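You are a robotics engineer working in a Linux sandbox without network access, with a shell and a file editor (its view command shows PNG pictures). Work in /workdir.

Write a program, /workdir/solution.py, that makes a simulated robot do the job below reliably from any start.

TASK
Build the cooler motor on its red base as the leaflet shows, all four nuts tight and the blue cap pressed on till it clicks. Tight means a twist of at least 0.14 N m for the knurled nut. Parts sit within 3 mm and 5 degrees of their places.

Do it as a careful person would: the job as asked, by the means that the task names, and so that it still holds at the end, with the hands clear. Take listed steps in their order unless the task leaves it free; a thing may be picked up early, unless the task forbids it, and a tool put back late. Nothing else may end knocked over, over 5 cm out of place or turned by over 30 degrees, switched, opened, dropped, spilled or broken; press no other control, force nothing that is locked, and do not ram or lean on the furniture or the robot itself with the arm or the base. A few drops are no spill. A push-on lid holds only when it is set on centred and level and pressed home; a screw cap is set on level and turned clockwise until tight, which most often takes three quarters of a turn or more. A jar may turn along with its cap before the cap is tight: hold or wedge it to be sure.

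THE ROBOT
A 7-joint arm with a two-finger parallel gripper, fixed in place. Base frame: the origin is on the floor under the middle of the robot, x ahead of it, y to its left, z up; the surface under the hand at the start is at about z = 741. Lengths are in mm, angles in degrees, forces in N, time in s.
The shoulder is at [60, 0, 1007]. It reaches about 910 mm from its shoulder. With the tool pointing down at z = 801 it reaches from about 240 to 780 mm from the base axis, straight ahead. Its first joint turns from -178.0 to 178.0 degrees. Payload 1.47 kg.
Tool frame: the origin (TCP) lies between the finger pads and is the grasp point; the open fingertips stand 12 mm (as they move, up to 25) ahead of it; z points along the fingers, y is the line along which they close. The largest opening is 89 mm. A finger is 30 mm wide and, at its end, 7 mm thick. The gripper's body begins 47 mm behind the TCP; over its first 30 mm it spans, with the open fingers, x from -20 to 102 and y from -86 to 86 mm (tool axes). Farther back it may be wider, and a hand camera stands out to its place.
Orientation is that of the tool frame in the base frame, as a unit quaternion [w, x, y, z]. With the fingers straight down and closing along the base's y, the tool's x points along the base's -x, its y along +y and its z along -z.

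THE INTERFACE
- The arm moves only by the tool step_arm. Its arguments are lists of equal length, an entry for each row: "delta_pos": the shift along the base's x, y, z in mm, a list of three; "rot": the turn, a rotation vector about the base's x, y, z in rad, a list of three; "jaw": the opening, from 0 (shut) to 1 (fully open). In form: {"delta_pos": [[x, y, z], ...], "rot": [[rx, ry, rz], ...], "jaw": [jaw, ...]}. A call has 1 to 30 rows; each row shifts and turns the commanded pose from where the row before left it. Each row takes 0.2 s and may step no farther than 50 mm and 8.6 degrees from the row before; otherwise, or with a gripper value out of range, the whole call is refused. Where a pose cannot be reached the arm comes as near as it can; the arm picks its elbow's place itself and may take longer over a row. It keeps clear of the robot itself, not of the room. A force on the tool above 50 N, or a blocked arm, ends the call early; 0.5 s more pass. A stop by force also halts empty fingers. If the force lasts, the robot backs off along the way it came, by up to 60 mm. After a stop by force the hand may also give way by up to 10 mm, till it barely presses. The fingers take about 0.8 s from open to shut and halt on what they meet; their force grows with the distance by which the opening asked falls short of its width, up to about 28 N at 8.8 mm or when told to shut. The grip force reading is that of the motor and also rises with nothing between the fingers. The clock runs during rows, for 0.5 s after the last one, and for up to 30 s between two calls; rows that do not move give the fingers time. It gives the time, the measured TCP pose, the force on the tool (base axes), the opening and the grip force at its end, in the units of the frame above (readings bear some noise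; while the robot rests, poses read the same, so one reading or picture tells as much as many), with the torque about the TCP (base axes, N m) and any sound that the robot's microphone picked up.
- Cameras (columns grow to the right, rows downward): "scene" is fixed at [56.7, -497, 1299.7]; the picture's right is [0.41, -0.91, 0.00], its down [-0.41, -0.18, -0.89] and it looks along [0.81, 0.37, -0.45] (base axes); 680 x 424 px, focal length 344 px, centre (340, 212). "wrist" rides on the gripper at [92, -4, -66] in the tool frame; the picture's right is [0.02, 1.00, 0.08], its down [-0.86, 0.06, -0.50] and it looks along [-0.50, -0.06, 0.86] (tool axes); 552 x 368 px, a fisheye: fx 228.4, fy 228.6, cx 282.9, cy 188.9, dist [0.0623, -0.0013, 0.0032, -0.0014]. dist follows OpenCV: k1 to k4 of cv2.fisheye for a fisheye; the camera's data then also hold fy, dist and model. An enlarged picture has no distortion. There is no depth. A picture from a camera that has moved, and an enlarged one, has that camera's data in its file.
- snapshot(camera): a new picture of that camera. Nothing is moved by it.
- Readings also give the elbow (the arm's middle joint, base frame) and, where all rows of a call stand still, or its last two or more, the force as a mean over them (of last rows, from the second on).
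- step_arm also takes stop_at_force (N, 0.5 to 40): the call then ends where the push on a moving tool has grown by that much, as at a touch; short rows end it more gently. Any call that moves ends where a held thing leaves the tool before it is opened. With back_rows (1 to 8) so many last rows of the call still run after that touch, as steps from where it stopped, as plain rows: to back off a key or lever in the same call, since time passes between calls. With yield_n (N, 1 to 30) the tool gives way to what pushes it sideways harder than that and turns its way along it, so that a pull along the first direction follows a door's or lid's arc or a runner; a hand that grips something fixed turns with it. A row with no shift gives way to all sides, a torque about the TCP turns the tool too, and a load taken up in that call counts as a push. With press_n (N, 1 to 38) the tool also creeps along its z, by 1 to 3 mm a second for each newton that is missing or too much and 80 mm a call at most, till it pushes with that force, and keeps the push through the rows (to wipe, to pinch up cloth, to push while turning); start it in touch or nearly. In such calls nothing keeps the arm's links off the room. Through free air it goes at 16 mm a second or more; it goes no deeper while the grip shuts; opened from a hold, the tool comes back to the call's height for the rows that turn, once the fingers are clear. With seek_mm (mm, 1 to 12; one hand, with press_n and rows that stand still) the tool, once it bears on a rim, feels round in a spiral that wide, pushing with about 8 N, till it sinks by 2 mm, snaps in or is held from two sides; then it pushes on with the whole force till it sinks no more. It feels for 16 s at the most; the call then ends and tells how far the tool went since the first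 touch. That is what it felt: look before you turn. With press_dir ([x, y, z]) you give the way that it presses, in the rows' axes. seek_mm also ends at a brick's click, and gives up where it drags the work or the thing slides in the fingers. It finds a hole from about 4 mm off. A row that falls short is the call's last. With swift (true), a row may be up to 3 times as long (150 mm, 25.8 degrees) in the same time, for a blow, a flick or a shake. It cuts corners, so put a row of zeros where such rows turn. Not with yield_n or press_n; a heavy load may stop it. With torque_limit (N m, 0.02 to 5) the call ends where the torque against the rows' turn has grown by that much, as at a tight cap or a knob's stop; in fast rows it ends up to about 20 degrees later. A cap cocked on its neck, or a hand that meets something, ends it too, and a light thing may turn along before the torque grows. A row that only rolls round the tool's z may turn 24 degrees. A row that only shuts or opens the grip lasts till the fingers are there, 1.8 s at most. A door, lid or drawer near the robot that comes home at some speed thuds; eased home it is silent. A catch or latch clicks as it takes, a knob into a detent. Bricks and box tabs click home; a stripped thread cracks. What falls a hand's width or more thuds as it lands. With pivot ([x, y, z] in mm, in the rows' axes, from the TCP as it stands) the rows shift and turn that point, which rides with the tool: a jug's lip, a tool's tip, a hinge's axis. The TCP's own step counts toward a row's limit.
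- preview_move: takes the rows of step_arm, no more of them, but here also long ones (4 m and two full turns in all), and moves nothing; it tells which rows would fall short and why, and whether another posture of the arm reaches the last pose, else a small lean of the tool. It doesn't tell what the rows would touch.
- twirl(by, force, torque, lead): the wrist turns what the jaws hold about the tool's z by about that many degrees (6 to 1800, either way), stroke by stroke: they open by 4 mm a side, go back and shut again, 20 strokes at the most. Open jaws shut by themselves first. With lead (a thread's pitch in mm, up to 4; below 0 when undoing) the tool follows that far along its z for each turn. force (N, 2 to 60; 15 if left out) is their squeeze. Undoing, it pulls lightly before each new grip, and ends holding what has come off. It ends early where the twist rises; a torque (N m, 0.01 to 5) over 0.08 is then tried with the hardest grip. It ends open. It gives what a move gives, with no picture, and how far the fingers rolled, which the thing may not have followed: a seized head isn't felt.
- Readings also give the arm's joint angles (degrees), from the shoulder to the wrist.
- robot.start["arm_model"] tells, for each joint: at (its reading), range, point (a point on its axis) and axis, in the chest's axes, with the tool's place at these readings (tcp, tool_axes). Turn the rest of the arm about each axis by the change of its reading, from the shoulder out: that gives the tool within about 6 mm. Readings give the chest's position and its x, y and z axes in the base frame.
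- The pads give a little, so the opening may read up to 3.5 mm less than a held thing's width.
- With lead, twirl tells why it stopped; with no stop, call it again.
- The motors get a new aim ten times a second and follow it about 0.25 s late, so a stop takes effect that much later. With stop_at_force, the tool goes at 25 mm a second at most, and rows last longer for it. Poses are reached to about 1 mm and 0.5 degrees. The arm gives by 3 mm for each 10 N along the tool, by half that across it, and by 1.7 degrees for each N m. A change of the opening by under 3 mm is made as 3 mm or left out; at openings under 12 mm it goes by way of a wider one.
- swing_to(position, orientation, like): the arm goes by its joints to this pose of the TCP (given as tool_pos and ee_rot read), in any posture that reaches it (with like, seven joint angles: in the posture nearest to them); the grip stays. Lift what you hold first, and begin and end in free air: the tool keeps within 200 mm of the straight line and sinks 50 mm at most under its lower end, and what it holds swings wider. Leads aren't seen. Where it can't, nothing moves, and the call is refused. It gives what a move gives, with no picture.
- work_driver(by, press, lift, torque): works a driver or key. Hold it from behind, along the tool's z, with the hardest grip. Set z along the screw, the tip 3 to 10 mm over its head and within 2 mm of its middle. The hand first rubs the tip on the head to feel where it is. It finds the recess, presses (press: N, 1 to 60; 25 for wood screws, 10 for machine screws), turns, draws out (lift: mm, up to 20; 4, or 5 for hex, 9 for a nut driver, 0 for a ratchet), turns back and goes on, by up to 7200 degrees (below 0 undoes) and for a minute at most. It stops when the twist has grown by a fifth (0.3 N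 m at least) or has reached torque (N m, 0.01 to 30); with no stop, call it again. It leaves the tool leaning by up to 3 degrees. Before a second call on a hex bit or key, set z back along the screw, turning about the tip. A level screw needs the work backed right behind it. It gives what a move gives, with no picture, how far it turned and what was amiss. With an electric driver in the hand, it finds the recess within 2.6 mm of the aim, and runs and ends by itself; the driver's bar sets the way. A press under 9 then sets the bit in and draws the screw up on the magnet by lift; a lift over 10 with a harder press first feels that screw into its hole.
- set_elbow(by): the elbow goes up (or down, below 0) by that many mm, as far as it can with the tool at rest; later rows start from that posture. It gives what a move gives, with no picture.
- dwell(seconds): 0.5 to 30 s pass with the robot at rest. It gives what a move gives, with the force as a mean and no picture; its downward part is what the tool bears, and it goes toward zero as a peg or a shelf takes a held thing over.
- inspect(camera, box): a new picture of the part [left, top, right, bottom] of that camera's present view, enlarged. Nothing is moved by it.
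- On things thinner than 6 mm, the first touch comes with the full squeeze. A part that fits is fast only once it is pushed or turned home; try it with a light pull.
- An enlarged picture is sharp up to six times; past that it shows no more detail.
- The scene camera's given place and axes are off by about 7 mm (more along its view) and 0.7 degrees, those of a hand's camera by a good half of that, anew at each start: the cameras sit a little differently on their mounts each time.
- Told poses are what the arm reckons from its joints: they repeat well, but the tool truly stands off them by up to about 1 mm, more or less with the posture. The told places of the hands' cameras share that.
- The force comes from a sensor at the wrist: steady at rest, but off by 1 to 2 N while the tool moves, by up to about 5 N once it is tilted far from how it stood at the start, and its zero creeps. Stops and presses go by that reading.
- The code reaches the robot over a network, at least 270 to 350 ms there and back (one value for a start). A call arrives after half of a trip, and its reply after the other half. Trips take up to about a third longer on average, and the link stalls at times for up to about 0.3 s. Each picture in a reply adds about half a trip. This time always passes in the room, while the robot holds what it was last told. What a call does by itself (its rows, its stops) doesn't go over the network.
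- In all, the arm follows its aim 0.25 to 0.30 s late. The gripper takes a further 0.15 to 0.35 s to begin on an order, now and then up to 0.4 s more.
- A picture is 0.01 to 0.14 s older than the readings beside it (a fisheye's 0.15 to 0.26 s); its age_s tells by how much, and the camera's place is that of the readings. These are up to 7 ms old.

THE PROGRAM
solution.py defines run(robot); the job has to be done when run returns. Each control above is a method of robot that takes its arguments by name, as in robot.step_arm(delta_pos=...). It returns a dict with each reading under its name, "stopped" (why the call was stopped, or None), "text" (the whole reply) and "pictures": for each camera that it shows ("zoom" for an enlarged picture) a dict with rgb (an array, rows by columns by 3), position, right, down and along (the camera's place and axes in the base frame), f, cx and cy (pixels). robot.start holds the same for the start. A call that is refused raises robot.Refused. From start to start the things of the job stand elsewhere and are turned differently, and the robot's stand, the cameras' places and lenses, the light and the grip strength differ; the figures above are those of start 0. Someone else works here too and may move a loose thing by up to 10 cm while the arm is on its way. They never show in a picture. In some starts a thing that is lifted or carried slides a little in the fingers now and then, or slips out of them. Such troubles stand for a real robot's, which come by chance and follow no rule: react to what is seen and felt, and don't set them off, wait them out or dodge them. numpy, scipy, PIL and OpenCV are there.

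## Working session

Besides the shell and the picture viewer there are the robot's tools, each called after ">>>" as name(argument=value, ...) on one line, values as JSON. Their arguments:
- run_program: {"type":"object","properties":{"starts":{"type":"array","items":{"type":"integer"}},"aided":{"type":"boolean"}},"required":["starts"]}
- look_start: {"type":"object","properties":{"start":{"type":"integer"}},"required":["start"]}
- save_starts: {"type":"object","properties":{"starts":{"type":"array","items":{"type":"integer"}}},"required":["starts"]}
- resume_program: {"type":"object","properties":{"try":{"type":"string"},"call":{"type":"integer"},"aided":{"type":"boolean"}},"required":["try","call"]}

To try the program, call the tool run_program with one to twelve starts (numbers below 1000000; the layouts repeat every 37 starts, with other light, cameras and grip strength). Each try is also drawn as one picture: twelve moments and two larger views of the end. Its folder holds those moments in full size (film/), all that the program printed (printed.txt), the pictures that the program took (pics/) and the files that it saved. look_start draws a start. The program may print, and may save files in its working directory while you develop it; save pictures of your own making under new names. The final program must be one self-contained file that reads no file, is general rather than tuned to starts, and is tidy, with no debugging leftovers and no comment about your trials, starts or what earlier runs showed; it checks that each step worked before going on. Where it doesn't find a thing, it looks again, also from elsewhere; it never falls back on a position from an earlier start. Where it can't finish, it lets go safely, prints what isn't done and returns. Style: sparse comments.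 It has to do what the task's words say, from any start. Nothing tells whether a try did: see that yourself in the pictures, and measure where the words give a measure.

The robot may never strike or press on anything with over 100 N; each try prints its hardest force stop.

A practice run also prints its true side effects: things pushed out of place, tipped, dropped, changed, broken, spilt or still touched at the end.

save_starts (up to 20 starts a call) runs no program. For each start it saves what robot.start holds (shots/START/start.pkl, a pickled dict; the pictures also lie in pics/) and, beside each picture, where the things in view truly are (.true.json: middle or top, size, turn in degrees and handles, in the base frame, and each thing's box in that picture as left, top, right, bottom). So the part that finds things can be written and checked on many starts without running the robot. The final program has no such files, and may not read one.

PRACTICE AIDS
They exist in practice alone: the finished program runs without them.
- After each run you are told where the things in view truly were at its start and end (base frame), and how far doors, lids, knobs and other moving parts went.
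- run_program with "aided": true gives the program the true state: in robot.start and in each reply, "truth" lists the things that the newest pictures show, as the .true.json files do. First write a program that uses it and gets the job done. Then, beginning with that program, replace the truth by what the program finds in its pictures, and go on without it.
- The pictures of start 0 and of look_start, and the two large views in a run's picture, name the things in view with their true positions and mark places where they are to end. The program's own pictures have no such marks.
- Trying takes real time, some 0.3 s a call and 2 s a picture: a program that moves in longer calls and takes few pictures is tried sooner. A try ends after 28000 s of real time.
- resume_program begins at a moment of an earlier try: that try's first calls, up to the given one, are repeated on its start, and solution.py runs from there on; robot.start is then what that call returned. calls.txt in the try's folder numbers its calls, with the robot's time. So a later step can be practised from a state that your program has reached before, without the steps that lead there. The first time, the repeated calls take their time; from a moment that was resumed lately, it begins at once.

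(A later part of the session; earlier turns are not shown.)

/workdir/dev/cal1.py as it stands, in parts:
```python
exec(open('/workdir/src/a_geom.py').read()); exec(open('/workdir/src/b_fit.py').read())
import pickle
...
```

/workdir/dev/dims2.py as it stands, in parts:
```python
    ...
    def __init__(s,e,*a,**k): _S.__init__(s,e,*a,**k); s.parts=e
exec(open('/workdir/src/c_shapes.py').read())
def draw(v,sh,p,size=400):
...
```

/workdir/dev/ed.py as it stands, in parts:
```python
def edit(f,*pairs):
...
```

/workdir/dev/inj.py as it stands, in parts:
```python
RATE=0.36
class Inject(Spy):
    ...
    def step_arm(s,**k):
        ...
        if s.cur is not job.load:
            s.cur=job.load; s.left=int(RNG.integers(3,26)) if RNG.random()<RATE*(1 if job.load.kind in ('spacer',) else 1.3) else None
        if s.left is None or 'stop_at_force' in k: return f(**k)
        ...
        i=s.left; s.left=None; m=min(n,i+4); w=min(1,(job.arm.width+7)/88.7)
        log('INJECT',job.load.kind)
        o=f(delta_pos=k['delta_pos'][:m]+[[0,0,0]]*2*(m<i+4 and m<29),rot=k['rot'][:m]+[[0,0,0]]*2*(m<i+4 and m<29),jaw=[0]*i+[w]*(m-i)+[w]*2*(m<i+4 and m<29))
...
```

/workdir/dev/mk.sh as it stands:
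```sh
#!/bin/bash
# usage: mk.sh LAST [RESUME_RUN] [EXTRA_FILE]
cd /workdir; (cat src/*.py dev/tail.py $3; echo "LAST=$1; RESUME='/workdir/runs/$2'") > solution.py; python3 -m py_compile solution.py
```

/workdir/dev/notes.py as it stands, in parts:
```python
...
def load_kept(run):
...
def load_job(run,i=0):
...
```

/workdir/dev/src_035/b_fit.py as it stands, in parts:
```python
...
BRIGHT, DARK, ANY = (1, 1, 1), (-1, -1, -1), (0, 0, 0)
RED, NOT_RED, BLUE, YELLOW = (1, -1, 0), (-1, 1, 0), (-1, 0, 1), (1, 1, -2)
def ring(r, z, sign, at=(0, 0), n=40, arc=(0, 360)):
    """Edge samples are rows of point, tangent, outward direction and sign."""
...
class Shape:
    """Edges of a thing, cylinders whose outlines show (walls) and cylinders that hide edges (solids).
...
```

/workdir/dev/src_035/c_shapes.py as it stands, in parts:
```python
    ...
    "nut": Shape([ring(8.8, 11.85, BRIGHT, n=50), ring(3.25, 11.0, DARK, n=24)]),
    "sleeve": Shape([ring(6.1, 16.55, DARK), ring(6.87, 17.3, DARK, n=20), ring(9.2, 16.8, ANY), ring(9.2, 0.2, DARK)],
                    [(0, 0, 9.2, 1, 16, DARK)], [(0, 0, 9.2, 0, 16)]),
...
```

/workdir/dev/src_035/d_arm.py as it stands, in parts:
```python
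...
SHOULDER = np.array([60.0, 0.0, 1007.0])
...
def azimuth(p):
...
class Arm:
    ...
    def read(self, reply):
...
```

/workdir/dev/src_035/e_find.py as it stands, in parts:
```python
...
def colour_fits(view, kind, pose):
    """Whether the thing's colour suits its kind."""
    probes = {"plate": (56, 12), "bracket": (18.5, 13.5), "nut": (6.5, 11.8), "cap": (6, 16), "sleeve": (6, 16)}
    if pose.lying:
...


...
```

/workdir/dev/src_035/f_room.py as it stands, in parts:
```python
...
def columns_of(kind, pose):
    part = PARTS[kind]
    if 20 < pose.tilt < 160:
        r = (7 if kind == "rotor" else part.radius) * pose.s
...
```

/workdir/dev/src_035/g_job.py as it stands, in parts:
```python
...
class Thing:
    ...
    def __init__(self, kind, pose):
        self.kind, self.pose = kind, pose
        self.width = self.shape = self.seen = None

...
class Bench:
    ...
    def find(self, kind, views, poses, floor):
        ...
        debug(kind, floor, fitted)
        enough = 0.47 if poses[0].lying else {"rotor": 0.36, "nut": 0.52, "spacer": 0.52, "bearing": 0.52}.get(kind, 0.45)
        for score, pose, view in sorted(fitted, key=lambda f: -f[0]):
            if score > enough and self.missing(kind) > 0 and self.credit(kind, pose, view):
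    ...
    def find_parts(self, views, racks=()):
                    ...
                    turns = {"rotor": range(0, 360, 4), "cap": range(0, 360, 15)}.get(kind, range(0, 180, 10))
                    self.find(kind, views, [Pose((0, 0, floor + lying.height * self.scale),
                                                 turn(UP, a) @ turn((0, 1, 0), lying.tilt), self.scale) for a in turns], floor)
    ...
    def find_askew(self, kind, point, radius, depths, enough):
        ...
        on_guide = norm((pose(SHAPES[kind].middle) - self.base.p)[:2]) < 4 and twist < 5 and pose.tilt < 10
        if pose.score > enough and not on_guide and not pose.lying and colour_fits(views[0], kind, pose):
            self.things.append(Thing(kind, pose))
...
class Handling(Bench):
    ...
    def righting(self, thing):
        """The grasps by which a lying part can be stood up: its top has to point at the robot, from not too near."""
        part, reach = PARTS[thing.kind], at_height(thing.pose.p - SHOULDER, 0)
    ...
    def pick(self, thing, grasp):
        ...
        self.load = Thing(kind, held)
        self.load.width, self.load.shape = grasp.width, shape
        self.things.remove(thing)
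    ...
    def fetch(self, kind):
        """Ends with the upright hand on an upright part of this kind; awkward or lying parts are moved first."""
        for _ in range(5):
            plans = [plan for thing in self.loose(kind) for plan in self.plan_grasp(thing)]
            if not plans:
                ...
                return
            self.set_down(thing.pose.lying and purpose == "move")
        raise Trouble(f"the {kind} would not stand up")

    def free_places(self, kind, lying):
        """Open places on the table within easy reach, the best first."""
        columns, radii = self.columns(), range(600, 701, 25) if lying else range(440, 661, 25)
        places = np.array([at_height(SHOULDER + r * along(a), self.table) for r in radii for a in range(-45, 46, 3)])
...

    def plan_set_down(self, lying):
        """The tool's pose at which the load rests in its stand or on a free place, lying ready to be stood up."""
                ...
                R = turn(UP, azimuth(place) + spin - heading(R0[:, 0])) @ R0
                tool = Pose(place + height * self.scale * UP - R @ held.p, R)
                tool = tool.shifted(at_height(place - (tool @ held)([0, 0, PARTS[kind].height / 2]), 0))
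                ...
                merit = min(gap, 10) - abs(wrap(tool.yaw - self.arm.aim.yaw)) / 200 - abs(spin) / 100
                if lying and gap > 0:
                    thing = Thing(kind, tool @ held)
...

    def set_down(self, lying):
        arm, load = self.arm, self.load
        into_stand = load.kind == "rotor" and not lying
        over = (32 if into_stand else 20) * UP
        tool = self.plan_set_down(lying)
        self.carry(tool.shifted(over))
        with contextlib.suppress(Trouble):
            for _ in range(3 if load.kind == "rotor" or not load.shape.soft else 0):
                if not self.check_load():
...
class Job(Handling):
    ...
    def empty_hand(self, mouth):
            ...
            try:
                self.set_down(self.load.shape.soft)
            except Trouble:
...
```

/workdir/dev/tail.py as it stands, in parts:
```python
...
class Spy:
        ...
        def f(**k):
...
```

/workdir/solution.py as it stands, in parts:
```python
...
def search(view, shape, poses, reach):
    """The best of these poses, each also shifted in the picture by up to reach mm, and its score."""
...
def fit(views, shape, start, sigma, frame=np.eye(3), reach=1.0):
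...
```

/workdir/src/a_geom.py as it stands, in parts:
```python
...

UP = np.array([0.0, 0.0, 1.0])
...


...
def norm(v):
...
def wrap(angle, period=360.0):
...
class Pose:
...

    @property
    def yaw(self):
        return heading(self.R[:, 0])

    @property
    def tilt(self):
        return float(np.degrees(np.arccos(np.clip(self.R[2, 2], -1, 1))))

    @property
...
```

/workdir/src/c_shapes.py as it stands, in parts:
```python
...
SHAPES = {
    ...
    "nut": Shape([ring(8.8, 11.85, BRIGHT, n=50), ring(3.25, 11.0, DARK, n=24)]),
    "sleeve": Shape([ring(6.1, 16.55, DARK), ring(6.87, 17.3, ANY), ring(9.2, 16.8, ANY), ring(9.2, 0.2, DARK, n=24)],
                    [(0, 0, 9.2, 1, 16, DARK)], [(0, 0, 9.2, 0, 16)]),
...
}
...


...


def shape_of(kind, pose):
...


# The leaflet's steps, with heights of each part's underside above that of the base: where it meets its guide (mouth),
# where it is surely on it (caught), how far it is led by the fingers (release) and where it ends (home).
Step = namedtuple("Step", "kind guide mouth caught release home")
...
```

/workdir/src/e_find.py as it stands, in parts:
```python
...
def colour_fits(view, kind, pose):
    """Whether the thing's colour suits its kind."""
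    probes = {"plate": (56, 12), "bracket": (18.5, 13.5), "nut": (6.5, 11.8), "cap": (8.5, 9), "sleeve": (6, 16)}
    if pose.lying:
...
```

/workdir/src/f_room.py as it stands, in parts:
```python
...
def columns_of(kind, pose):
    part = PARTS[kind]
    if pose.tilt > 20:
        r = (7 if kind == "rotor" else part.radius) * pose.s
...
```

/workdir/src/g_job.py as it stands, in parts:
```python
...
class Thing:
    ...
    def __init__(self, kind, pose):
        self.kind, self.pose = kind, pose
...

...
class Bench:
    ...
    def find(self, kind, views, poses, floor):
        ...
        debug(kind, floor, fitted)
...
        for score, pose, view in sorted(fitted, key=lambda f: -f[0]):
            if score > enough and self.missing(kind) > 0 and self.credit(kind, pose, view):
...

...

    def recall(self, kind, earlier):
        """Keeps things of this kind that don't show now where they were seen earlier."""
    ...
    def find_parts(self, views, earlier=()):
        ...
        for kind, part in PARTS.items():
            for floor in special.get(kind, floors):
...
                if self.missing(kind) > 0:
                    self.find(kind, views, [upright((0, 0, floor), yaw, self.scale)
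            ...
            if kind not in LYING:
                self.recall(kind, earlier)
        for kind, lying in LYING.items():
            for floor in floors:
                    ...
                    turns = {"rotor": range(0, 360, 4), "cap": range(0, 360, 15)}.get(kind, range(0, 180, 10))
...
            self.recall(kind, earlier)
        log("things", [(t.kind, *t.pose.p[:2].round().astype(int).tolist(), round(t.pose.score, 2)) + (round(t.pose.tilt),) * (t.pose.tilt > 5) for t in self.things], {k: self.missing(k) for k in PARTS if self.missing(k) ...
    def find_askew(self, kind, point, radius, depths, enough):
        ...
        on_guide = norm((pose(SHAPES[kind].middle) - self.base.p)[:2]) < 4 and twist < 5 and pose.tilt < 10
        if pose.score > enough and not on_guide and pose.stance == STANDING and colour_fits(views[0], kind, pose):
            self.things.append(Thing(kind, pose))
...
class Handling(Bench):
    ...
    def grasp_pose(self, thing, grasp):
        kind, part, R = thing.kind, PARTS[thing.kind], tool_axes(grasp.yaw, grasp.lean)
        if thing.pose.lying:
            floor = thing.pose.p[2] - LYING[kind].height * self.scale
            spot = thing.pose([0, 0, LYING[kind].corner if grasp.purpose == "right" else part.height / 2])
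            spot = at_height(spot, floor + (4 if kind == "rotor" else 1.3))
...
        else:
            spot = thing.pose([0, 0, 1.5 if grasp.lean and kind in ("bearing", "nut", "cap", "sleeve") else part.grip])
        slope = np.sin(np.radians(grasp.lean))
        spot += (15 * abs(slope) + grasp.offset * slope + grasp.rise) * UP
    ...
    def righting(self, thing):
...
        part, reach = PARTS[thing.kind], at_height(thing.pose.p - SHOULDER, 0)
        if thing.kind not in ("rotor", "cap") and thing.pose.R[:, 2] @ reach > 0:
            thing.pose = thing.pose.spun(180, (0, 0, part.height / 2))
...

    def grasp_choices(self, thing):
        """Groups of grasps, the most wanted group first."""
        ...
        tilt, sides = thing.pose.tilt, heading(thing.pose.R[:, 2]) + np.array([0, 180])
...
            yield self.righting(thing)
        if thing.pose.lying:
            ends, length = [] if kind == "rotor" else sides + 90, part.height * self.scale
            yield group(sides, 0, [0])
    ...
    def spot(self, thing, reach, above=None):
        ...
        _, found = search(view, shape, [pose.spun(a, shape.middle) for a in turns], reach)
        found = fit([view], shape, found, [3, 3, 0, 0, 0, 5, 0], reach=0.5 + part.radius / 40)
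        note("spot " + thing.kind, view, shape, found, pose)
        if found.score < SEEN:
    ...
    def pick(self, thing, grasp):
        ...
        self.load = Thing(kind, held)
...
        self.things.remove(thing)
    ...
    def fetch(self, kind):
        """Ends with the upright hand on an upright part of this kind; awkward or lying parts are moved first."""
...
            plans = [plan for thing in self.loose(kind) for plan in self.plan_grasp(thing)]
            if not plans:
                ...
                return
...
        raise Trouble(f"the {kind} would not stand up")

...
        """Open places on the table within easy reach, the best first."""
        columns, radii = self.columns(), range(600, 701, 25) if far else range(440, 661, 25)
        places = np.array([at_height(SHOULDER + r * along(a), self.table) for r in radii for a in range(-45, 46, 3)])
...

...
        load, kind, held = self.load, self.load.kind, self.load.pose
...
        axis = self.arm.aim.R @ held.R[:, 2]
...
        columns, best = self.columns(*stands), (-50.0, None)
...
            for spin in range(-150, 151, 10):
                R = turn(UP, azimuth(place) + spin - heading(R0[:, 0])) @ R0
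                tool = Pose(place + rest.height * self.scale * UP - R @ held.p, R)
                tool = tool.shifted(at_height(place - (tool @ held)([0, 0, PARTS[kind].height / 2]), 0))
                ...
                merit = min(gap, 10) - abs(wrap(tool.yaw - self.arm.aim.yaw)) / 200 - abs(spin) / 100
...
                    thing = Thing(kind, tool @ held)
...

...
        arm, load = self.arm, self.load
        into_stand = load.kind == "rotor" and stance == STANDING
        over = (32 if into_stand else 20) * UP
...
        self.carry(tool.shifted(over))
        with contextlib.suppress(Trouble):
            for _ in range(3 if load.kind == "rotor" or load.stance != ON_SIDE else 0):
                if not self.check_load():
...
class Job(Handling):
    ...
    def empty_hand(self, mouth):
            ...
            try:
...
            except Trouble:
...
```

View /workdir/pics/a.png

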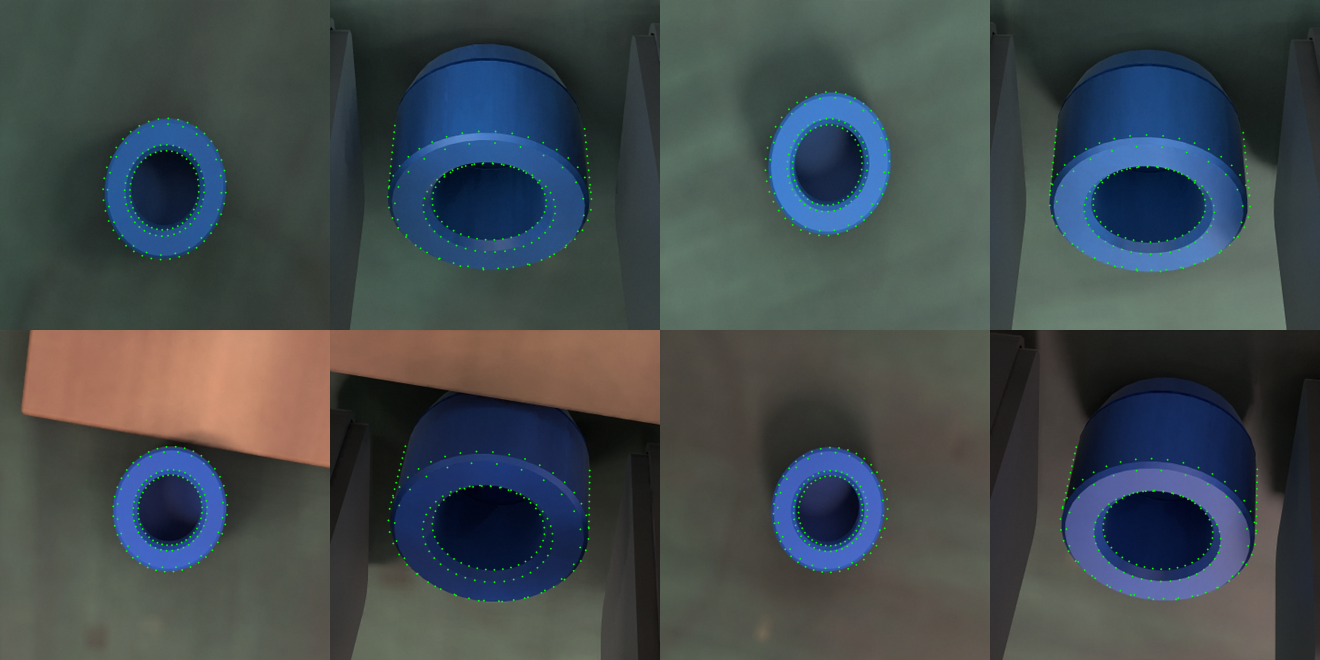

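```bash
cd /workdir && export OMP_NUM_THREADS=1 && cat > /tmp/e.py <<'E'
exec(open('/workdir/dev/ed.py').read())
edit('a_geom.py',
'''    @property
    def lying(self):
        return self.tilt > 70
''','''    @property
    def stance(self):
        return STANDING if self.tilt < 70 else ON_SIDE if self.tilt < 135 else UPSIDE_DOWN

    @property
    def lying(self):
        return self.stance == ON_SIDE
''',
'''UP = np.array([0.0, 0.0, 1.0])
''','''UP = np.array([0.0, 0.0, 1.0])
STANDING, ON_SIDE, UPSIDE_DOWN = range(3)
''')
edit('c_shapes.py',
'''ring(6.87, 17.3, DARK, n=20), ring(9.2, 16.8, ANY), ring(9.2, 0.2, DARK)]''','''ring(6.87, 17.3, ANY), ring(9.2, 16.8, ANY), ring(9.2, 0.2, DARK, n=24)]''',
'''}


def shape_of(kind, pose):
    return LYING[kind].shape if pose.lying else SHAPES[kind]
''','''}
UPTURNED_CAP = Lying(Shape([ring(5.85, 0.9, DARK, n=60), ring(6.7, 0, ANY, n=20), ring(10.45, 0.8, BLUE)],
                           [(0, 0, 10.5, 1, 11, BLUE)]), 180, 17.8, 0)


def resting(kind, stance):
    return (Lying(SHAPES[kind], 0, 0, 0), LYING.get(kind), UPTURNED_CAP)[stance]


def shape_of(kind, pose):
    return resting(kind, pose.stance).shape
''')
edit('e_find.py','"cap": (6, 16)','"cap": (8.5, 9)')
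edit('f_room.py','if 20 < pose.tilt < 160:','if pose.tilt > 20:')
edit('g_job.py',
'''self.width = self.shape = self.seen = None''','''self.width = self.stance = self.seen = None''',
'''    @property
    def middle(self):
''','''    @property
    def shape(self):
        return resting(self.kind, self.stance).shape

    @property
    def middle(self):
''',
'''        enough = 0.47 if poses[0].lying else {"rotor": 0.36, "nut": 0.52, "spacer": 0.52, "bearing": 0.52}.get(kind, 0.45)
''','''        enough = ({"rotor": 0.36, "nut": 0.52, "spacer": 0.52, "bearing": 0.52}.get(kind, 0.45), 0.47, 0.6)[poses[0].stance]
''',
'''            for floor in special.get(kind, floors):
''','''            for floor in special.get(kind, floors):
                if kind == "cap" and self.missing(kind) > 0:
                    self.find(kind, views, self.tipped(UPTURNED_CAP, floor, [0]), floor)
''',
('''                    self.find(kind, views, [Pose((0, 0, floor + lying''','''            self.recall(kind, earlier)
        log'''),'''                    self.find(kind, views, self.tipped(lying, floor, turns), floor)
''',
'''    def recall(self''','''    def tipped(self, rest, floor, turns):
        p = (0, 0, floor + rest.height * self.scale)
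        return [Pose(p, turn(UP, a) @ turn((0, 1, 0), rest.tilt), self.scale) for a in turns]

    def recall(self''',
'''and not pose.lying and colour_fits''','''and pose.stance == STANDING and colour_fits''',
'''        else:
            spot = thing.pose([0, 0, 1.5 if''','''        elif thing.pose.stance == UPSIDE_DOWN:
            spot = thing.pose([0, 0, part.height - 2])
        else:
            spot = thing.pose([0, 0, 1.5 if''',
('''        """The grasps by which a lying part can be stood up''','''    def grasp_choices'''),
'''        """The grasps for a quarter turn towards upright. They need distance, and a lying part's top to face the robot."""
        part, reach = PARTS[thing.kind], at_height(thing.pose.p - SHOULDER, 0)
        if thing.kind not in ("rotor", "cap") and thing.pose.R[:, 2] @ reach > 0:
            thing.pose = thing.pose.spun(180, (0, 0, part.height / 2))
        yaws = [heading(-thing.pose.R[:, 2])] if thing.pose.lying else heading(reach) + np.arange(-40, 41, 20)
        grasps = [Grasp(yaw, 55, -15 if thing.pose.lying else -11, part.width * self.scale, "right") for yaw in yaws]
        places = [self.grasp_pose(thing, grasp).p for grasp in grasps]
        return [grasp for grasp, p in zip(grasps, places)
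                if abs(wrap(grasp.yaw - azimuth(p))) < 50 and norm((p - SHOULDER)[:2]) > 560]

''',
'''        if thing.pose.lying:
            yield self.righting(thing)
''','''        if thing.pose.stance != STANDING:
            yield self.righting(thing)
        if thing.pose.lying:
''',
'''self.load.width, self.load.shape = grasp.width, shape''','''self.load.width, self.load.stance = grasp.width, thing.pose.stance''',
'''        for _ in range(5):
            plans''','''        for _ in range(6):
            plans''',
'''self.set_down(thing.pose.lying and purpose == "move")''','''self.set_down(thing.pose.stance - (purpose == "right"))''',
'''    def free_places(self, kind, lying):''','''    def free_places(self, kind, far):''',
'''range(600, 701, 25) if lying else''','''range(600, 701, 25) if far else''',
('''    def plan_set_down(self, lying):''','''            for spin in range(-150'''),
'''    def plan_set_down(self, stance):
        """The tool's pose at which the load rests in its stand or on a free place; if not upright, ready to be righted."""
        load, kind, held = self.load, self.load.kind, self.load.pose
        stands = self.loose("stand") if kind == "rotor" and stance == STANDING else []
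        rest, to_right = resting(kind, stance), stance == load.stance != STANDING
        axis = self.arm.aim.R @ held.R[:, 2]
        side = heading(axis) if abs(axis[2]) < 0.85 else self.arm.aim.yaw + 180
        R0 = aligning(axis, turn(UP, side) @ turn((0, 1, 0), rest.tilt) @ UP) @ self.arm.aim.R
        columns, best = self.columns(*stands), (-50.0, None)
        for place in [stand.pose.p + UP for stand in stands] or self.free_places(kind, to_right):
''',
'''place + height * self.scale * UP''','''place + rest.height * self.scale * UP''',
'''if lying and gap > 0:''','''if to_right and gap > 0:''',
'''    def set_down(self, lying):''','''    def set_down(self, stance):''',
'''load.kind == "rotor" and not lying''','''load.kind == "rotor" and stance == STANDING''',
'''        tool = self.plan_set_down(lying)
        self''','''        tool = self.plan_set_down(stance)
        self''',
'''tool = self.plan_set_down(lying)''','''tool = self.plan_set_down(stance)''',
'''load.kind == "rotor" or not load.shape.soft else''','''load.kind == "rotor" or load.stance != ON_SIDE else''',
'''self.set_down(self.load.shape.soft)''','''self.set_down(self.load.stance)''',
)
E
python3 /tmp/e.py; grep -n "lying" src/g_job.py | cut -c1-140 | head -30
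cat > /tmp/b.py <<'E'
exec(open('/workdir/dev/notes.py').read())
def debug(kind,floor,fitted):
    if kind=='cap' and floor<job.table+1: print('  ',[(round(float(s),2),round(p.tilt)) for s,p,v in sorted(fitted,key=lambda f:-f[0])[:1]],end='')
def log(*a): pass
for run in ('028_start23','035_start54'):
    job=load_job(run,-1); K=load_kept(run); S=[vs for t,vs in K if t=='survey' and len(vs)==11]
    for vs in S[-14::2]:
        job.things=[t for t in job.things if t.kind!='cap']; job.misses=[]
        job.find_parts(vs); print([(t.pose.p.round(),t.pose.stance) for t in job.loose('cap')])
        for t in job.loose('cap'):
            if t.pose.stance<2: continue
            for i in range(6):
                t0=time.time(); _,t,g=max(job.plan_grasp(t),key=lambda p:p[0]); tool=job.grasp_pose(t,g)
                print('      ',t.pose.p.round(),round(t.pose.tilt),round(g.yaw),*g[1:3],g.purpose,end='')
                if g.purpose=='fit': print(); break
                job.things.remove(t); job.load=Thing('cap',tool.inverse()@t.pose); job.load.width=g.width; job.load.stance=t.pose.stance
                job.arm.aim=job.arm.tool=tool; tool=job.plan_set_down(t.pose.stance-(g.purpose=='right'))
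                print(' corner %.1f'%(lowest_corner(tool,g.width)-job.table),'%.1fs'%(time.time()-t0))
                t=Thing('cap',tool@job.load.pose); job.load=None; job.things.append(t)
E
python3 /tmp/b.py
```

```text
237:        step = float(np.clip(part.radius / 25, 1.1 if poses[0].lying else 0.8, 2.5))
240:        reach, turns = (9, range(-6, 7, 2)) if kind == "rotor" and poses[0].lying else (3, [0])
281:        for kind, lying in LYING.items():
285:                    self.find(kind, views, self.tipped(lying, floor, turns), floor)
389:        if thing.pose.lying:
402:        """The grasps for a quarter turn towards upright. They need distance, and a lying part's top to face the robot."""
406:        yaws = [heading(-thing.pose.R[:, 2])] if thing.pose.lying else heading(reach) + np.arange(-40, 41, 20)
407:        grasps = [Grasp(yaw, 55, -15 if thing.pose.lying else -11, part.width * self.scale, "right") for yaw in yaws]
424:        if thing.pose.lying:
478:        turns = np.arange(-6, 7, 3) if (part.period or pose.lying) and reach > 3 else [0]
484:        if above is not None and not pose.lying:
543:        if thing.pose.lying or kind == "stator":
560:        """Ends with the upright hand on an upright part of this kind; awkward or lying parts are moved first."""
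   [(0.36, 180)]   [(0.69, 0)][(array([589., 351., 734.]), 0)]
   [(0.83, 180)][(array([605., 266., 751.]), 2)]
       [605. 266. 751.] 180 46 55 -11 right corner -4.2 0.0s
       [607. 288. 744.] 90 97 0 0 move corner 1.3 0.1s
       [625. 288. 744.] 90 27 55 -15 right corner -5.7 0.0s
       [608. 279. 734.] 0 27 0 0.0 fit
   [(0.81, 180)][(array([ 640., -158.,  751.]), 2)]
       [ 640. -158.  751.] 180 -15 55 -11 right corner -4.2 0.0s
       [ 629. -162.  744.] 90 265 0 0 move corner 1.3 0.0s
       [ 648. -158.  744.] 90 -15 55 -15 right corner -5.7 0.0s
       [ 630. -153.  734.] 0 -15 0 0.0 fit
   [(0.83, 180)][(array([ 641., -158.,  751.]), 2)]
       [ 641. -158.  751.] 180 -15 55 -11 right corner -4.2 0.0s
       [ 629. -162.  744.] 90 265 0 0 move corner 1.3 0.0s
       [ 648. -158.  744.] 90 -15 55 -15 right corner -5.7 0.0s
       [ 630. -153.  734.] 0 -15 0 0.0 fit
   [(0.86, 180)][(array([ 640., -158.,  751.]), 2)]
       [ 640. -158.  751.] 180 -15 55 -11 right corner -4.2 0.0s
       [ 629. -162.  744.] 90 265 0 0 move corner 1.3 0.0s
       [ 648. -158.  744.] 90 -15 55 -15 right corner -5.7 0.0s
       [ 630. -153.  734.] 0 -15 0 0.0 fit
   [(0.0, 180)]   [(0.54, 0)][(array([ 714., -390.,  734.]), 0)]
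   [(0.0, 180)]   [(0.57, 0)][(array([ 714., -390.,  734.]), 0)]
   [(0.0, 180)]   [(0.66, 0)][(array([810., 243., 735.]), 0)]
   [(0.32, 180)]   [(0.63, 0)][(array([810., 243., 735.]), 0)]
   [(0.29, 180)]   [(0.63, 0)][(array([810., 243., 735.]), 0)]
   [(0.84, 180)][(array([587.,  40., 753.]), 2)]
       [587.  40. 753.] 180 84 0 11 move corner 1.8 0.4s
       [709.  34. 753.] 180 3 55 -11 right corner -4.2 0.0s
       [700.  42. 746.] 90 83 0 0 move corner 1.3 0.1s
       [718.  34. 746.] 90 3 55 -15 right corner -5.7 0.0s
       [699.  33. 735.] 0 3 0 0.0 fit
   [(0.0, 180)]   [(0.49, 0)][(array([ 441., -111.,  735.]), 0)]
   [(0.0, 180)]   [(0.56, 0)][(array([ 631., -211.,  735.]), 0)]
   [(0.0, 180)]   [(0.42, 0)]   [(0.81, 90)][(array([ 684., -289.,  746.]), 1)]
```

```bash
cd /workdir && cat > /tmp/e.py <<'E'
exec(open('/workdir/dev/ed.py').read())
edit('g_job.py',
'''        found = fit([view], shape, found, [3, 3, 0, 0, 0, 5, 0], reach=0.5 + part.radius / 40)
''','''        _, found = search(view, shape, [found], 1.5)
        found = fit([view], shape, found, [3, 3, 0, 0, 0, 5, 0], reach=0.5 + part.radius / 40)
''')
s=open('/workdir/dev/inj.py').read()
s=s.replace("if RNG.random()<RATE*(1 if job.load.kind in ('spacer',) else 1.3) else None","if QUOTA.get(job.load.kind,0)>0 and job.load.pose.tilt>175 and job.load.stance==0 else None")
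s=s.replace("log('INJECT',job.load.kind)","log('INJECT',job.load.kind); QUOTA[job.load.kind]-=1").replace("RATE=0.36","QUOTA={'cap':2,'sleeve':1}").replace("RNG.integers(3,26)","RNG.integers(3,14)")
open('/workdir/dev/inj2.py','w').write(s)
E
python3 /tmp/e.py && dev/mk.sh 20 "" dev/inj2.py && python3 -m pyflakes solution.py 2>&1 | head
```

```text
python3.13: No module named pyflakes
```

>>> run_program(starts=[74,75,83,87,57,58,59,60,61,62,63,79], aided=true)

```text
start 74: the program ran to its end; ended at 2812 s after 1405 calls; force stops 0; side effects: none; picture: runs/037_start74/film.png
truly, at the start (base frame, mm): motor base middle [597.0, -34.0, 793.0], turned -88.0 degrees; sealed bearing middle [785.0, 108.0, 746.0], turned -67.0 degrees; sealed bearing middle [722.0, 193.0, 746.0], turned -78.0 degrees; stud spacer middle [576.0, 204.0, 764.0], turned -118.0 degrees; stud spacer middle [550.0, 153.0, 764.0], turned 134.0 degrees; stud spacer middle [573.0, 112.0, 764.0], turned -122.0 degrees; stud spacer middle [546.0, 93.0, 764.0], turned 80.0 degrees; stud spacer middle [600.0, 196.0, 764.0], turned 86.0 degrees; stud spacer middle [623.0, 168.0, 764.0], turned 132.0 degrees; stud spacer middle [601.0, 108.0, 764.0], turned 9.0 degrees; stud spacer middle [599.0, 78.0, 764.0], turned 132.0 degrees; rewound stator middle [531.0, -167.0, 762.0], turned -93.0 degrees; motor rotor middle [522.0, -324.0, 806.0], turned -114.0 degrees; bearing bracket middle [673.0, -199.0, 748.0], turned -123.0 degrees; shaft sleeve middle [751.0, 147.0, 750.0], turned -81.0 degrees; cooling fan middle [672.0, -339.0, 751.0], turned -68.0 degrees
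truly, at the end (base frame, mm): motor base middle [597.0, -34.0, 793.0], turned -88.0 degrees; rewound stator middle [596.0, -34.0, 789.0], turned -88.0 degrees; motor rotor middle [597.0, -34.0, 826.0], turned -72.0 degrees; cooling fan middle [597.0, -33.0, 869.0], turned -43.0 degrees; knurled nut middle [564.0, -3.0, 837.0], turned 166.0 degrees; shaft cap middle [597.0, -34.0, 889.0], turned 132.0 degrees; peg board middle [585.0, 151.0, 751.0], turned -92.0 degrees

start 75: the program ran to its end; ended at 1862 s after 962 calls; force stops 0; side effects: wm cap was dropped, not set down; picture: runs/037_start75/film.png
truly, at the start (base frame, mm): motor base middle [606.0, -10.0, 795.0], turned -92.0 degrees; sealed bearing middle [790.0, 80.0, 748.0], turned -96.0 degrees; sealed bearing middle [721.0, 239.0, 748.0], turned -72.0 degrees; stud spacer middle [591.0, 226.0, 766.0], turned -148.0 degrees; stud spacer middle [583.0, 200.0, 766.0], turned -143.0 degrees; stud spacer middle [571.0, 122.0, 766.0], turned -133.0 degrees; stud spacer middle [586.0, 102.0, 766.0], turned 175.0 degrees; stud spacer middle [626.0, 231.0, 766.0], turned 17.0 degrees; stud spacer middle [622.0, 192.0, 766.0], turned -137.0 degrees; stud spacer middle [609.0, 152.0, 766.0], turned 134.0 degrees; stud spacer middle [638.0, 105.0, 766.0], turned -107.0 degrees; rewound stator middle [471.0, -83.0, 764.0], turned -81.0 degrees; motor rotor middle [604.0, -361.0, 760.0], turned -121.0 degrees; bearing bracket middle [688.0, -221.0, 750.0], turned -92.0 degrees; shaft sleeve middle [727.0, 121.0, 752.0], turned -78.0 degrees; cooling fan middle [779.0, -322.0, 754.0], turned -81.0 degrees
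truly, at the end (base frame, mm): motor base middle [606.0, -10.0, 795.0], turned -92.0 degrees; rewound stator middle [606.0, -10.0, 791.0], turned -2.0 degrees; motor rotor middle [606.0, -11.0, 828.0], turned -22.0 degrees; bearing bracket middle [605.0, -10.0, 834.0], turned -93.0 degrees; cooling fan middle [605.0, -11.0, 871.0], turned -47.0 degrees; knurled nut middle [575.0, 23.0, 839.0], turned -133.0 degrees; shaft cap middle [633.0, 39.0, 764.0], turned -85.0 degrees; peg board middle [604.0, 160.0, 753.0], turned -93.0 degrees; rotor block middle [485.0, -280.0, 752.0], turned -167.0 degrees

start 83: the program ran to its end; ended at 1687 s after 879 calls; force stops 0; side effects: none; picture: runs/037_start83/film.png
truly, at the start (base frame, mm): motor base middle [632.0, 70.0, 792.0], turned -74.0 degrees; sealed bearing middle [793.0, 173.0, 745.0], turned -121.0 degrees; sealed bearing middle [764.0, 136.0, 745.0], turned -81.0 degrees; stud spacer middle [497.0, 292.0, 763.0], turned -178.0 degrees; stud spacer middle [528.0, 232.0, 763.0], turned -127.0 degrees; stud spacer middle [563.0, 213.0, 763.0], turned 38.0 degrees; stud spacer middle [579.0, 176.0, 763.0], turned -166.0 degrees; stud spacer middle [539.0, 300.0, 763.0], turned 48.0 degrees; stud spacer middle [577.0, 283.0, 763.0], turned -59.0 degrees; stud spacer middle [585.0, 243.0, 763.0], turned -127.0 degrees; stud spacer middle [621.0, 205.0, 763.0], turned 81.0 degrees; rewound stator middle [590.0, -64.0, 761.0], turned -79.0 degrees; motor rotor middle [602.0, -223.0, 803.0], turned -84.0 degrees; bearing bracket middle [722.0, -90.0, 747.0], turned -65.0 degrees; shaft sleeve middle [720.0, 234.0, 749.0], turned -62.0 degrees; cooling fan middle [810.0, -215.0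, 751.0], turned -85.0 degrees
truly, at the end (base frame, mm):

start 87: the program ran to its end; ended at 1731 s after 872 calls; force stops 0; side effects: none; picture: runs/037_start87/film.png
truly, at the start (base frame, mm): motor base middle [626.0, -47.0, 799.0], turned -57.0 degrees; sealed bearing middle [757.0, 94.0, 752.0], turned -115.0 degrees; sealed bearing middle [753.0, 171.0, 752.0], turned -87.0 degrees; stud spacer middle [577.0, 291.0, 770.0], turned 19.0 degrees; stud spacer middle [553.0, 221.0, 770.0], turned 76.0 degrees; stud spacer middle [543.0, 187.0, 770.0], turned -26.0 degrees; stud spacer middle [523.0, 152.0, 770.0], turned -161.0 degrees; stud spacer middle [617.0, 259.0, 770.0], turned 103.0 degrees; stud spacer middle [616.0, 192.0, 770.0], turned -9.0 degrees; stud spacer middle [592.0, 204.0, 770.0], turned 104.0 degrees; stud spacer middle [569.0, 156.0, 770.0], turned -38.0 degrees; rewound stator middle [562.0, -178.0, 768.0], turned -85.0 degrees; motor rotor middle [523.0, -323.0, 811.0], turned -91.0 degrees; bearing bracket middle [701.0, -203.0, 754.0], turned -105.0 degrees; shaft sleeve middle [675.0, 211.0, 756.0], turned -101.0 degrees; cooling fan middle [702.0, -403.0, 758.0], turned -101.0 degrees
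truly, at the end (base frame, mm):

start 57: the program ran to its end; ended at 2184 s after 1090 calls; force stops 0; side effects: none; picture: runs/037_start57/film.png
truly, at the start (base frame, mm): motor base middle [615.0, -38.0, 785.0], turned -77.0 degrees; sealed bearing middle [791.0, 70.0, 737.0], turned -109.0 degrees; sealed bearing middle [766.0, 188.0, 737.0], turned -90.0 degrees; stud spacer middle [476.0, 211.0, 755.0], turned -166.0 degrees; stud spacer middle [463.0, 172.0, 755.0], turned 53.0 degrees; stud spacer middle [489.0, 140.0, 755.0], turned -69.0 degrees; stud spacer middle [511.0, 92.0, 755.0], turned -177.0 degrees; stud spacer middle [506.0, 210.0, 755.0], turned 27.0 degrees; stud spacer middle [524.0, 174.0, 755.0], turned -112.0 degrees; stud spacer middle [526.0, 144.0, 755.0], turned 30.0 degrees; stud spacer middle [570.0, 143.0, 755.0], turned 73.0 degrees; rewound stator middle [745.0, -46.0, 753.0], turned -87.0 degrees; motor rotor middle [620.0, -197.0, 799.0], turned -28.0 degrees; bearing bracket middle [728.0, -186.0, 738.0], turned -84.0 degrees; shaft sleeve middle [752.0, 272.0, 740.0], turned -120.0 degrees; cooling fan middle [689.0, -311.0, 742.0], turned -97.0 degrees
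truly, at the end (base frame, mm): motor base middle [614.0, -38.0, 785.0], turned -77.0 degrees; stud spacer middle [654.0, -62.0, 803.0], turned -167.0 degrees; stud spacer middle [575.0, -13.0, 758.0], turned -7.0 degrees; stud spacer middle [590.0, -77.0, 758.0], turned -106.0 degrees; stud spacer middle [590.0, -76.0, 803.0], turned -172.0 degrees; stud spacer middle [575.0, -13.0, 803.0], turned 13.0 degrees; rewound stator middle [615.0, -37.0, 781.0], turned -77.0 degrees; motor rotor middle [614.0, -38.0, 817.0], turned 4.0 degrees; bearing bracket middle [615.0, -37.0, 824.0], turned -77.0 degrees; cooling fan middle [614.0, -38.0, 861.0], turned -49.0 degrees; knurled nut middle [575.0, -13.0, 829.0], turned 76.0 degrees; knurled nut middle [590.0, -77.0, 829.0], turned -147.0 degrees; shaft cap middle [614.0, -38.0, 882.0], turned -1.0 degrees; peg board middle [519.0, 157.0, 741.0], turned -59.0 degrees; rotor block middle [619.0, -196.0, 740.0], turned -123.0 degrees

start 58: the program ran to its end; ended at 1744 s after 909 calls; force stops 1, the hardest at 77 N; side effects: none; picture: runs/037_start58/film.png
truly, at the start (base frame, mm): motor base middle [673.0, -111.0, 782.0], turned -78.0 degrees; sealed bearing middle [816.0, 16.0, 737.0], turned -130.0 degrees; sealed bearing middle [746.0, 70.0, 737.0], turned -99.0 degrees; stud spacer middle [571.0, 149.0, 755.0], turned 85.0 degrees; stud spacer middle [544.0, 94.0, 755.0], turned 10.0 degrees; stud spacer middle [570.0, 94.0, 755.0], turned 52.0 degrees; stud spacer middle [576.0, 21.0, 755.0], turned 127.0 degrees; stud spacer middle [600.0, 164.0, 755.0], turned 145.0 degrees; stud spacer middle [616.0, 124.0, 755.0], turned -166.0 degrees; stud spacer middle [611.0,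 82.0, 755.0], turned 62.0 degrees; stud spacer middle [608.0, 55.0, 755.0], turned -167.0 degrees; rewound stator middle [558.0, -253.0, 752.0], turned -75.0 degrees; motor rotor middle [436.0, -278.0, 796.0], turned 90.0 degrees; bearing bracket middle [716.0, -226.0, 739.0], turned -86.0 degrees; shaft sleeve middle [715.0, 216.0, 741.0], turned -92.0 degrees; cooling fan middle [744.0, -402.0, 742.0], turned -101.0 degrees
truly, at the end (base frame, mm): motor base middle [673.0, -110.0, 782.0], turned -78.0 degrees; stud spacer middle [697.0, -74.0, 800.0], turned 73.0 degrees; stud spacer middle [636.0, -87.0, 800.0], turned 49.0 degrees; rewound stator middle [672.0, -110.0, 779.0], turned -78.0 degrees; motor rotor middle [673.0, -110.0, 813.0], turned 138.0 degrees; bearing bracket middle [673.0, -110.0, 820.0], turned -78.0 degrees; cooling fan middle [673.0, -110.0, 855.0], turned -79.0 degrees; knurled nut middle [637.0, -87.0, 824.0], turned 174.0 degrees; knurled nut middle [697.0, -74.0, 824.0], turned -174.0 degrees; shaft cap middle [673.0, -110.0, 874.0], turned -9.0 degrees; peg board middle [582.0, 94.0, 741.0], turned -88.0 degrees; rotor block middle [435.0, -278.0, 741.0], turned -77.0 degrees

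start 59: the program ran to its end; ended at 1758 s after 903 calls; force stops 0; side effects: none; picture: runs/037_start59/film.png
truly, at the start (base frame, mm): motor base middle [645.0, -58.0, 786.0], turned -99.0 degrees; sealed bearing middle [713.0, 113.0, 739.0], turned -59.0 degrees; sealed bearing middle [759.0, 163.0, 739.0], turned -97.0 degrees; stud spacer middle [563.0, 294.0, 757.0], turned -40.0 degrees; stud spacer middle [532.0, 235.0, 757.0], turned -90.0 degrees; stud spacer middle [520.0, 201.0, 757.0], turned -138.0 degrees; stud spacer middle [525.0, 164.0, 757.0], turned -155.0 degrees; stud spacer middle [589.0, 253.0, 757.0], turned 50.0 degrees; stud spacer middle [584.0, 224.0, 757.0], turned -87.0 degrees; stud spacer middle [579.0, 195.0, 757.0], turned 111.0 degrees; stud spacer middle [563.0, 123.0, 757.0], turned 47.0 degrees; rewound stator middle [572.0, -235.0, 754.0], turned -99.0 degrees; motor rotor middle [608.0, -348.0, 799.0], turned 55.0 degrees; bearing bracket middle [703.0, -208.0, 740.0], turned -95.0 degrees; shaft sleeve middle [768.0, 228.0, 742.0], turned -78.0 degrees; cooling fan middle [751.0, -343.0, 744.0], turned -78.0 degrees
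truly, at the end (base frame, mm): motor base middle [645.0, -57.0, 786.0], turned -99.0 degrees; rewound stator middle [645.0, -57.0, 782.0], turned -99.0 degrees; motor rotor middle [645.0, -57.0, 817.0], turned 78.0 degrees; cooling fan middle [646.0, -58.0, 861.0], turned -55.0 degrees; knurled nut middle [609.0, -84.0, 829.0], turned 19.0 degrees; knurled nut middle [671.0, -94.0, 829.0], turned -24.0 degrees; knurled nut middle [619.0, -21.0, 829.0], turned -35.0 degrees; shaft cap middle [645.0, -57.0, 880.0], turned -122.0 degrees; peg board middle [563.0, 209.0, 743.0], turned -115.0 degrees

start 60: the program ran to its end; ended at 2298 s after 1171 calls; force stops 0; side effects: none; picture: runs/037_start60/film.png
truly, at the start (base frame, mm): motor base middle [663.0, 15.0, 786.0], turned -99.0 degrees; sealed bearing middle [783.0, 163.0, 739.0], turned -74.0 degrees; sealed bearing middle [636.0, 297.0, 739.0], turned -124.0 degrees; stud spacer middle [495.0, 207.0, 757.0], turned -81.0 degrees; stud spacer middle [509.0, 174.0, 757.0], turned 22.0 degrees; stud spacer middle [518.0, 150.0, 757.0], turned -95.0 degrees; stud spacer middle [539.0, 121.0, 757.0], turned -85.0 degrees; stud spacer middle [502.0, 253.0, 757.0], turned 83.0 degrees; stud spacer middle [553.0, 220.0, 757.0], turned -125.0 degrees; stud spacer middle [549.0, 156.0, 757.0], turned -84.0 degrees; stud spacer middle [586.0, 126.0, 757.0], turned -64.0 degrees; rewound stator middle [601.0, -152.0, 755.0], turned -86.0 degrees; motor rotor middle [612.0, -309.0, 799.0], turned -84.0 degrees; bearing bracket middle [741.0, -127.0, 741.0], turned -65.0 degrees; shaft sleeve middle [666.0, 333.0, 743.0], turned -104.0 degrees; cooling fan middle [733.0, -258.0,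 745.0], turned -75.0 degrees
truly, at the end (base frame, mm): motor base middle [662.0, 15.0, 786.0], turned -99.0 degrees; stud spacer middle [636.0, 52.0, 805.0], turned -92.0 degrees; stud spacer middle [626.0, -11.0, 805.0], turned -105.0 degrees; stud spacer middle [699.0, 42.0, 805.0], turned 0.0 degrees; stud spacer middle [636.0, 52.0, 760.0], turned -127.0 degrees; rewound stator middle [662.0, 16.0, 782.0], turned -99.0 degrees; motor rotor middle [662.0, 15.0, 818.0], turned -64.0 degrees; bearing bracket middle [662.0, 16.0, 825.0], turned -9.0 degrees; cooling fan middle [663.0, 16.0, 861.0], turned -54.0 degrees; knurled nut middle [626.0, -11.0, 829.0], turned -66.0 degrees; knurled nut middle [636.0, 52.0, 829.0], turned -117.0 degrees; shaft cap middle [662.0, 15.0, 881.0], turned 146.0 degrees; peg board middle [532.0, 179.0, 744.0], turned -68.0 degrees

start 61: the program ran to its end; ended at 1211 s after 454 calls; force stops 0; side effects: none; picture: runs/037_start61/film.png
truly, at the start (base frame, mm): motor base middle [680.0, 43.0, 796.0], turned -77.0 degrees; sealed bearing middle [761.0, 129.0, 747.0], turned -84.0 degrees; sealed bearing middle [801.0, 196.0, 747.0], turned -64.0 degrees; stud spacer middle [546.0, 270.0, 766.0], turned -87.0 degrees; stud spacer middle [549.0, 240.0, 766.0], turned -8.0 degrees; stud spacer middle [556.0, 200.0, 766.0], turned -73.0 degrees; stud spacer middle [556.0, 124.0, 766.0], turned -75.0 degrees; stud spacer middle [629.0, 257.0, 766.0], turned 94.0 degrees; stud spacer middle [595.0, 236.0, 766.0], turned -111.0 degrees; stud spacer middle [588.0, 183.0, 766.0], turned 105.0 degrees; stud spacer middle [573.0, 147.0, 766.0], turned -81.0 degrees; rewound stator middle [552.0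, -89.0, 764.0], turned -70.0 degrees; motor rotor middle [655.0, -228.0, 809.0], turned -89.0 degrees; bearing bracket middle [769.0, -141.0, 749.0], turned -104.0 degrees; shaft sleeve middle [813.0, 254.0, 751.0], turned -85.0 degrees; cooling fan middle [819.0, -276.0, 753.0], turned -92.0 degrees
truly, at the end (base frame, mm): motor base middle [680.0, 43.0, 796.0], turned -77.0 degrees; sealed bearing middle [680.0, 43.0, 767.0], turned -72.0 degrees; sealed bearing middle [801.0, 196.0, 747.0], turned -64.0 degrees; stud spacer middle [546.0, 270.0, 766.0], turned -87.0 degrees; stud spacer middle [549.0, 240.0, 766.0], turned -8.0 degrees; stud spacer middle [556.0, 124.0, 766.0], turned -75.0 degrees; stud spacer middle [705.0, 83.0, 769.0], turned -166.0 degrees; stud spacer middle [641.0, 68.0, 769.0], turned 34.0 degrees; stud spacer middle [573.0, 147.0, 766.0], turned -81.0 degrees; rewound stator middle [681.0, 43.0, 792.0], turned -77.0 degrees; motor rotor middle [666.0, -115.0, 815.0], turned -95.0 degrees; bearing bracket middle [769.0, -141.0, 749.0], turned -104.0 degrees; shaft sleeve middle [813.0, 254.0, 751.0], turned -85.0 degrees; cooling fan middle [819.0, -276.0, 753.0], turned -92.0 degrees; knurled nut middle [698.0, 140.0, 748.0], turned -94.0 degrees; knurled nut middle [700.0, 178.0, 748.0], turned -100.0 degrees

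start 62: the program ran to its end; ended at 1732 s after 875 calls; force stops 0; side effects: none; picture: runs/037_start62/film.png
truly, at the start (base frame, mm): motor base middle [679.0, 48.0, 792.0], turned -87.0 degrees; sealed bearing middle [753.0, 191.0, 743.0], turned -80.0 degrees; sealed bearing middle [690.0, 156.0, 743.0], turned -85.0 degrees; stud spacer middle [540.0, 357.0, 762.0], turned -91.0 degrees; stud spacer middle [516.0, 299.0, 762.0], turned -25.0 degrees; stud spacer middle [506.0, 255.0, 762.0], turned 180.0 degrees; stud spacer middle [532.0, 201.0, 762.0], turned -6.0 degrees; stud spacer middle [592.0, 340.0, 762.0], turned -119.0 degrees; stud spacer middle [568.0, 292.0, 762.0], turned -57.0 degrees; stud spacer middle [575.0, 242.0, 762.0], turned 142.0 degrees; stud spacer middle [575.0, 203.0, 762.0], turned -82.0 degrees; rewound stator middle [489.0, -2.0, 760.0], turned -105.0 degrees; motor rotor middle [514.0, -107.0, 806.0], turned -5.0 degrees; bearing bracket middle [766.0, -95.0, 745.0], turned -88.0 degrees; shaft sleeve middle [683.0, 310.0, 747.0], turned -119.0 degrees; cooling fan middle [879.0, -227.0, 749.0], turned -118.0 degrees
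truly, at the end (base frame, mm): motor base middle [678.0, 48.0, 792.0], turned -88.0 degrees; stud spacer middle [710.0, 82.0, 765.0], turned -27.0 degrees; stud spacer middle [645.0, 79.0, 765.0], turned -110.0 degrees; stud spacer middle [709.0, 82.0, 810.0], turned -64.0 degrees; stud spacer middle [647.0, 14.0, 810.0], turned 133.0 degrees; stud spacer middle [644.0, 79.0, 810.0], turned -162.0 degrees; rewound stator middle [678.0, 48.0, 788.0], turned -88.0 degrees; motor rotor middle [679.0, 48.0, 825.0], turned 11.0 degrees; bearing bracket middle [679.0, 48.0, 831.0], turned -88.0 degrees; cooling fan middle [679.0, 48.0, 869.0], turned -88.0 degrees; knurled nut middle [709.0, 82.0, 836.0], turned 121.0 degrees; knurled nut middle [644.0, 79.0, 836.0], turned 8.0 degrees; knurled nut middle [647.0, 14.0, 836.0], turned 111.0 degrees; rotor block middle [513.0, -107.0, 747.0], turned -86.0 degrees; peg board middle [551.0, 283.0, 748.0], turned -94.0 degrees

start 63: the program ran to its end; ended at 2318 s after 1167 calls; force stops 1, the hardest at 62 N; side effects: none; picture: runs/037_start63/film.png
truly, at the start (base frame, mm): motor base middle [685.0, -11.0, 795.0], turned -97.0 degrees; sealed bearing middle [818.0, 159.0, 748.0], turned -130.0 degrees; sealed bearing middle [635.0, 109.0, 748.0], turned -60.0 degrees; stud spacer middle [413.0, 254.0, 766.0], turned -136.0 degrees; stud spacer middle [436.0, 218.0, 766.0], turned -24.0 degrees; stud spacer middle [455.0, 203.0, 766.0], turned 26.0 degrees; stud spacer middle [449.0, 161.0, 766.0], turned -1.0 degrees; stud spacer middle [447.0, 279.0, 766.0], turned 122.0 degrees; stud spacer middle [466.0, 257.0, 766.0], turned 113.0 degrees; stud spacer middle [492.0, 192.0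, 766.0], turned 97.0 degrees; stud spacer middle [514.0, 157.0, 766.0], turned 47.0 degrees; rewound stator middle [558.0, -103.0, 764.0], turned -76.0 degrees; motor rotor middle [498.0, -220.0, 808.0], turned 32.0 degrees; bearing bracket middle [710.0, -150.0, 750.0], turned -75.0 degrees; shaft sleeve middle [752.0, 285.0, 752.0], turned -83.0 degrees; cooling fan middle [633.0, -297.0, 754.0], turned -97.0 degrees
truly, at the end (base frame, mm): motor base middle [685.0, -11.0, 795.0], turned -97.0 degrees; stud spacer middle [657.0, 24.0, 812.0], turned -4.0 degrees; stud spacer middle [650.0, -38.0, 812.0], turned 9.0 degrees; stud spacer middle [719.0, 16.0, 812.0], turned 171.0 degrees; stud spacer middle [658.0, 24.0, 769.0], turned 155.0 degrees; rewound stator middle [685.0, -11.0, 791.0], turned -97.0 degrees; motor rotor middle [685.0, -11.0, 826.0], turned 51.0 degrees; bearing bracket middle [684.0, -11.0, 832.0], turned -7.0 degrees; cooling fan middle [685.0, -11.0, 869.0], turned -87.0 degrees; knurled nut middle [650.0, -38.0, 837.0], turned -12.0 degrees; knurled nut middle [658.0, 24.0, 837.0], turned 7.0 degrees; knurled nut middle [720.0, 16.0, 837.0], turned 36.0 degrees; shaft cap middle [685.0, -11.0, 888.0], turned -121.0 degrees; rotor block middle [497.0, -220.0, 752.0], turned -99.0 degrees; peg board middle [465.0, 219.0, 753.0], turned -69.0 degrees

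start 79: the program ran to its end; ended at 1786 s after 871 calls; force stops 0; side effects: none; picture: runs/037_start79/film.png
truly, at the start (base frame, mm): motor base middle [615.0, -31.0, 793.0], turned -108.0 degrees; sealed bearing middle [742.0, 88.0, 746.0], turned -96.0 degrees; sealed bearing middle [761.0, 147.0, 746.0], turned -67.0 degrees; stud spacer middle [548.0, 220.0, 764.0], turned 67.0 degrees; stud spacer middle [519.0, 193.0, 764.0], turned -113.0 degrees; stud spacer middle [475.0, 155.0, 764.0], turned 109.0 degrees; stud spacer middle [468.0, 104.0, 764.0], turned -14.0 degrees; stud spacer middle [583.0, 163.0, 764.0], turned 110.0 degrees; stud spacer middle [558.0, 155.0, 764.0], turned -10.0 degrees; stud spacer middle [489.0, 116.0, 764.0], turned -128.0 degrees; stud spacer middle [494.0, 71.0, 764.0], turned 125.0 degrees; rewound stator middle [475.0, -122.0, 762.0], turned -74.0 degrees; motor rotor middle [450.0, -268.0, 807.0], turned 57.0 degrees; bearing bracket middle [753.0, -139.0, 748.0], turned -57.0 degrees; shaft sleeve middle [676.0, 224.0, 750.0], turned -72.0 degrees; cooling fan middle [783.0, -329.0, 752.0], turned -81.0 degrees
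truly, at the end (base frame, mm): motor base middle [615.0, -31.0, 793.0], turned -108.0 degrees; rewound stator middle [616.0, -31.0, 789.0], turned -108.0 degrees; bearing bracket middle [615.0, -31.0, 831.0], turned -18.0 degrees; cooling fan middle [615.0, -31.0, 868.0], turned -63.0 degrees; knurled nut middle [595.0, 9.0, 836.0], turned 12.0 degrees; knurled nut middle [575.0, -51.0, 836.0], turned 99.0 degrees; shaft cap middle [615.0, -31.0, 888.0], turned -165.0 degrees; peg board middle [517.0, 148.0, 751.0], turned -137.0 degrees; rotor block middle [449.0, -267.0, 750.0], turned -45.0 degrees
```

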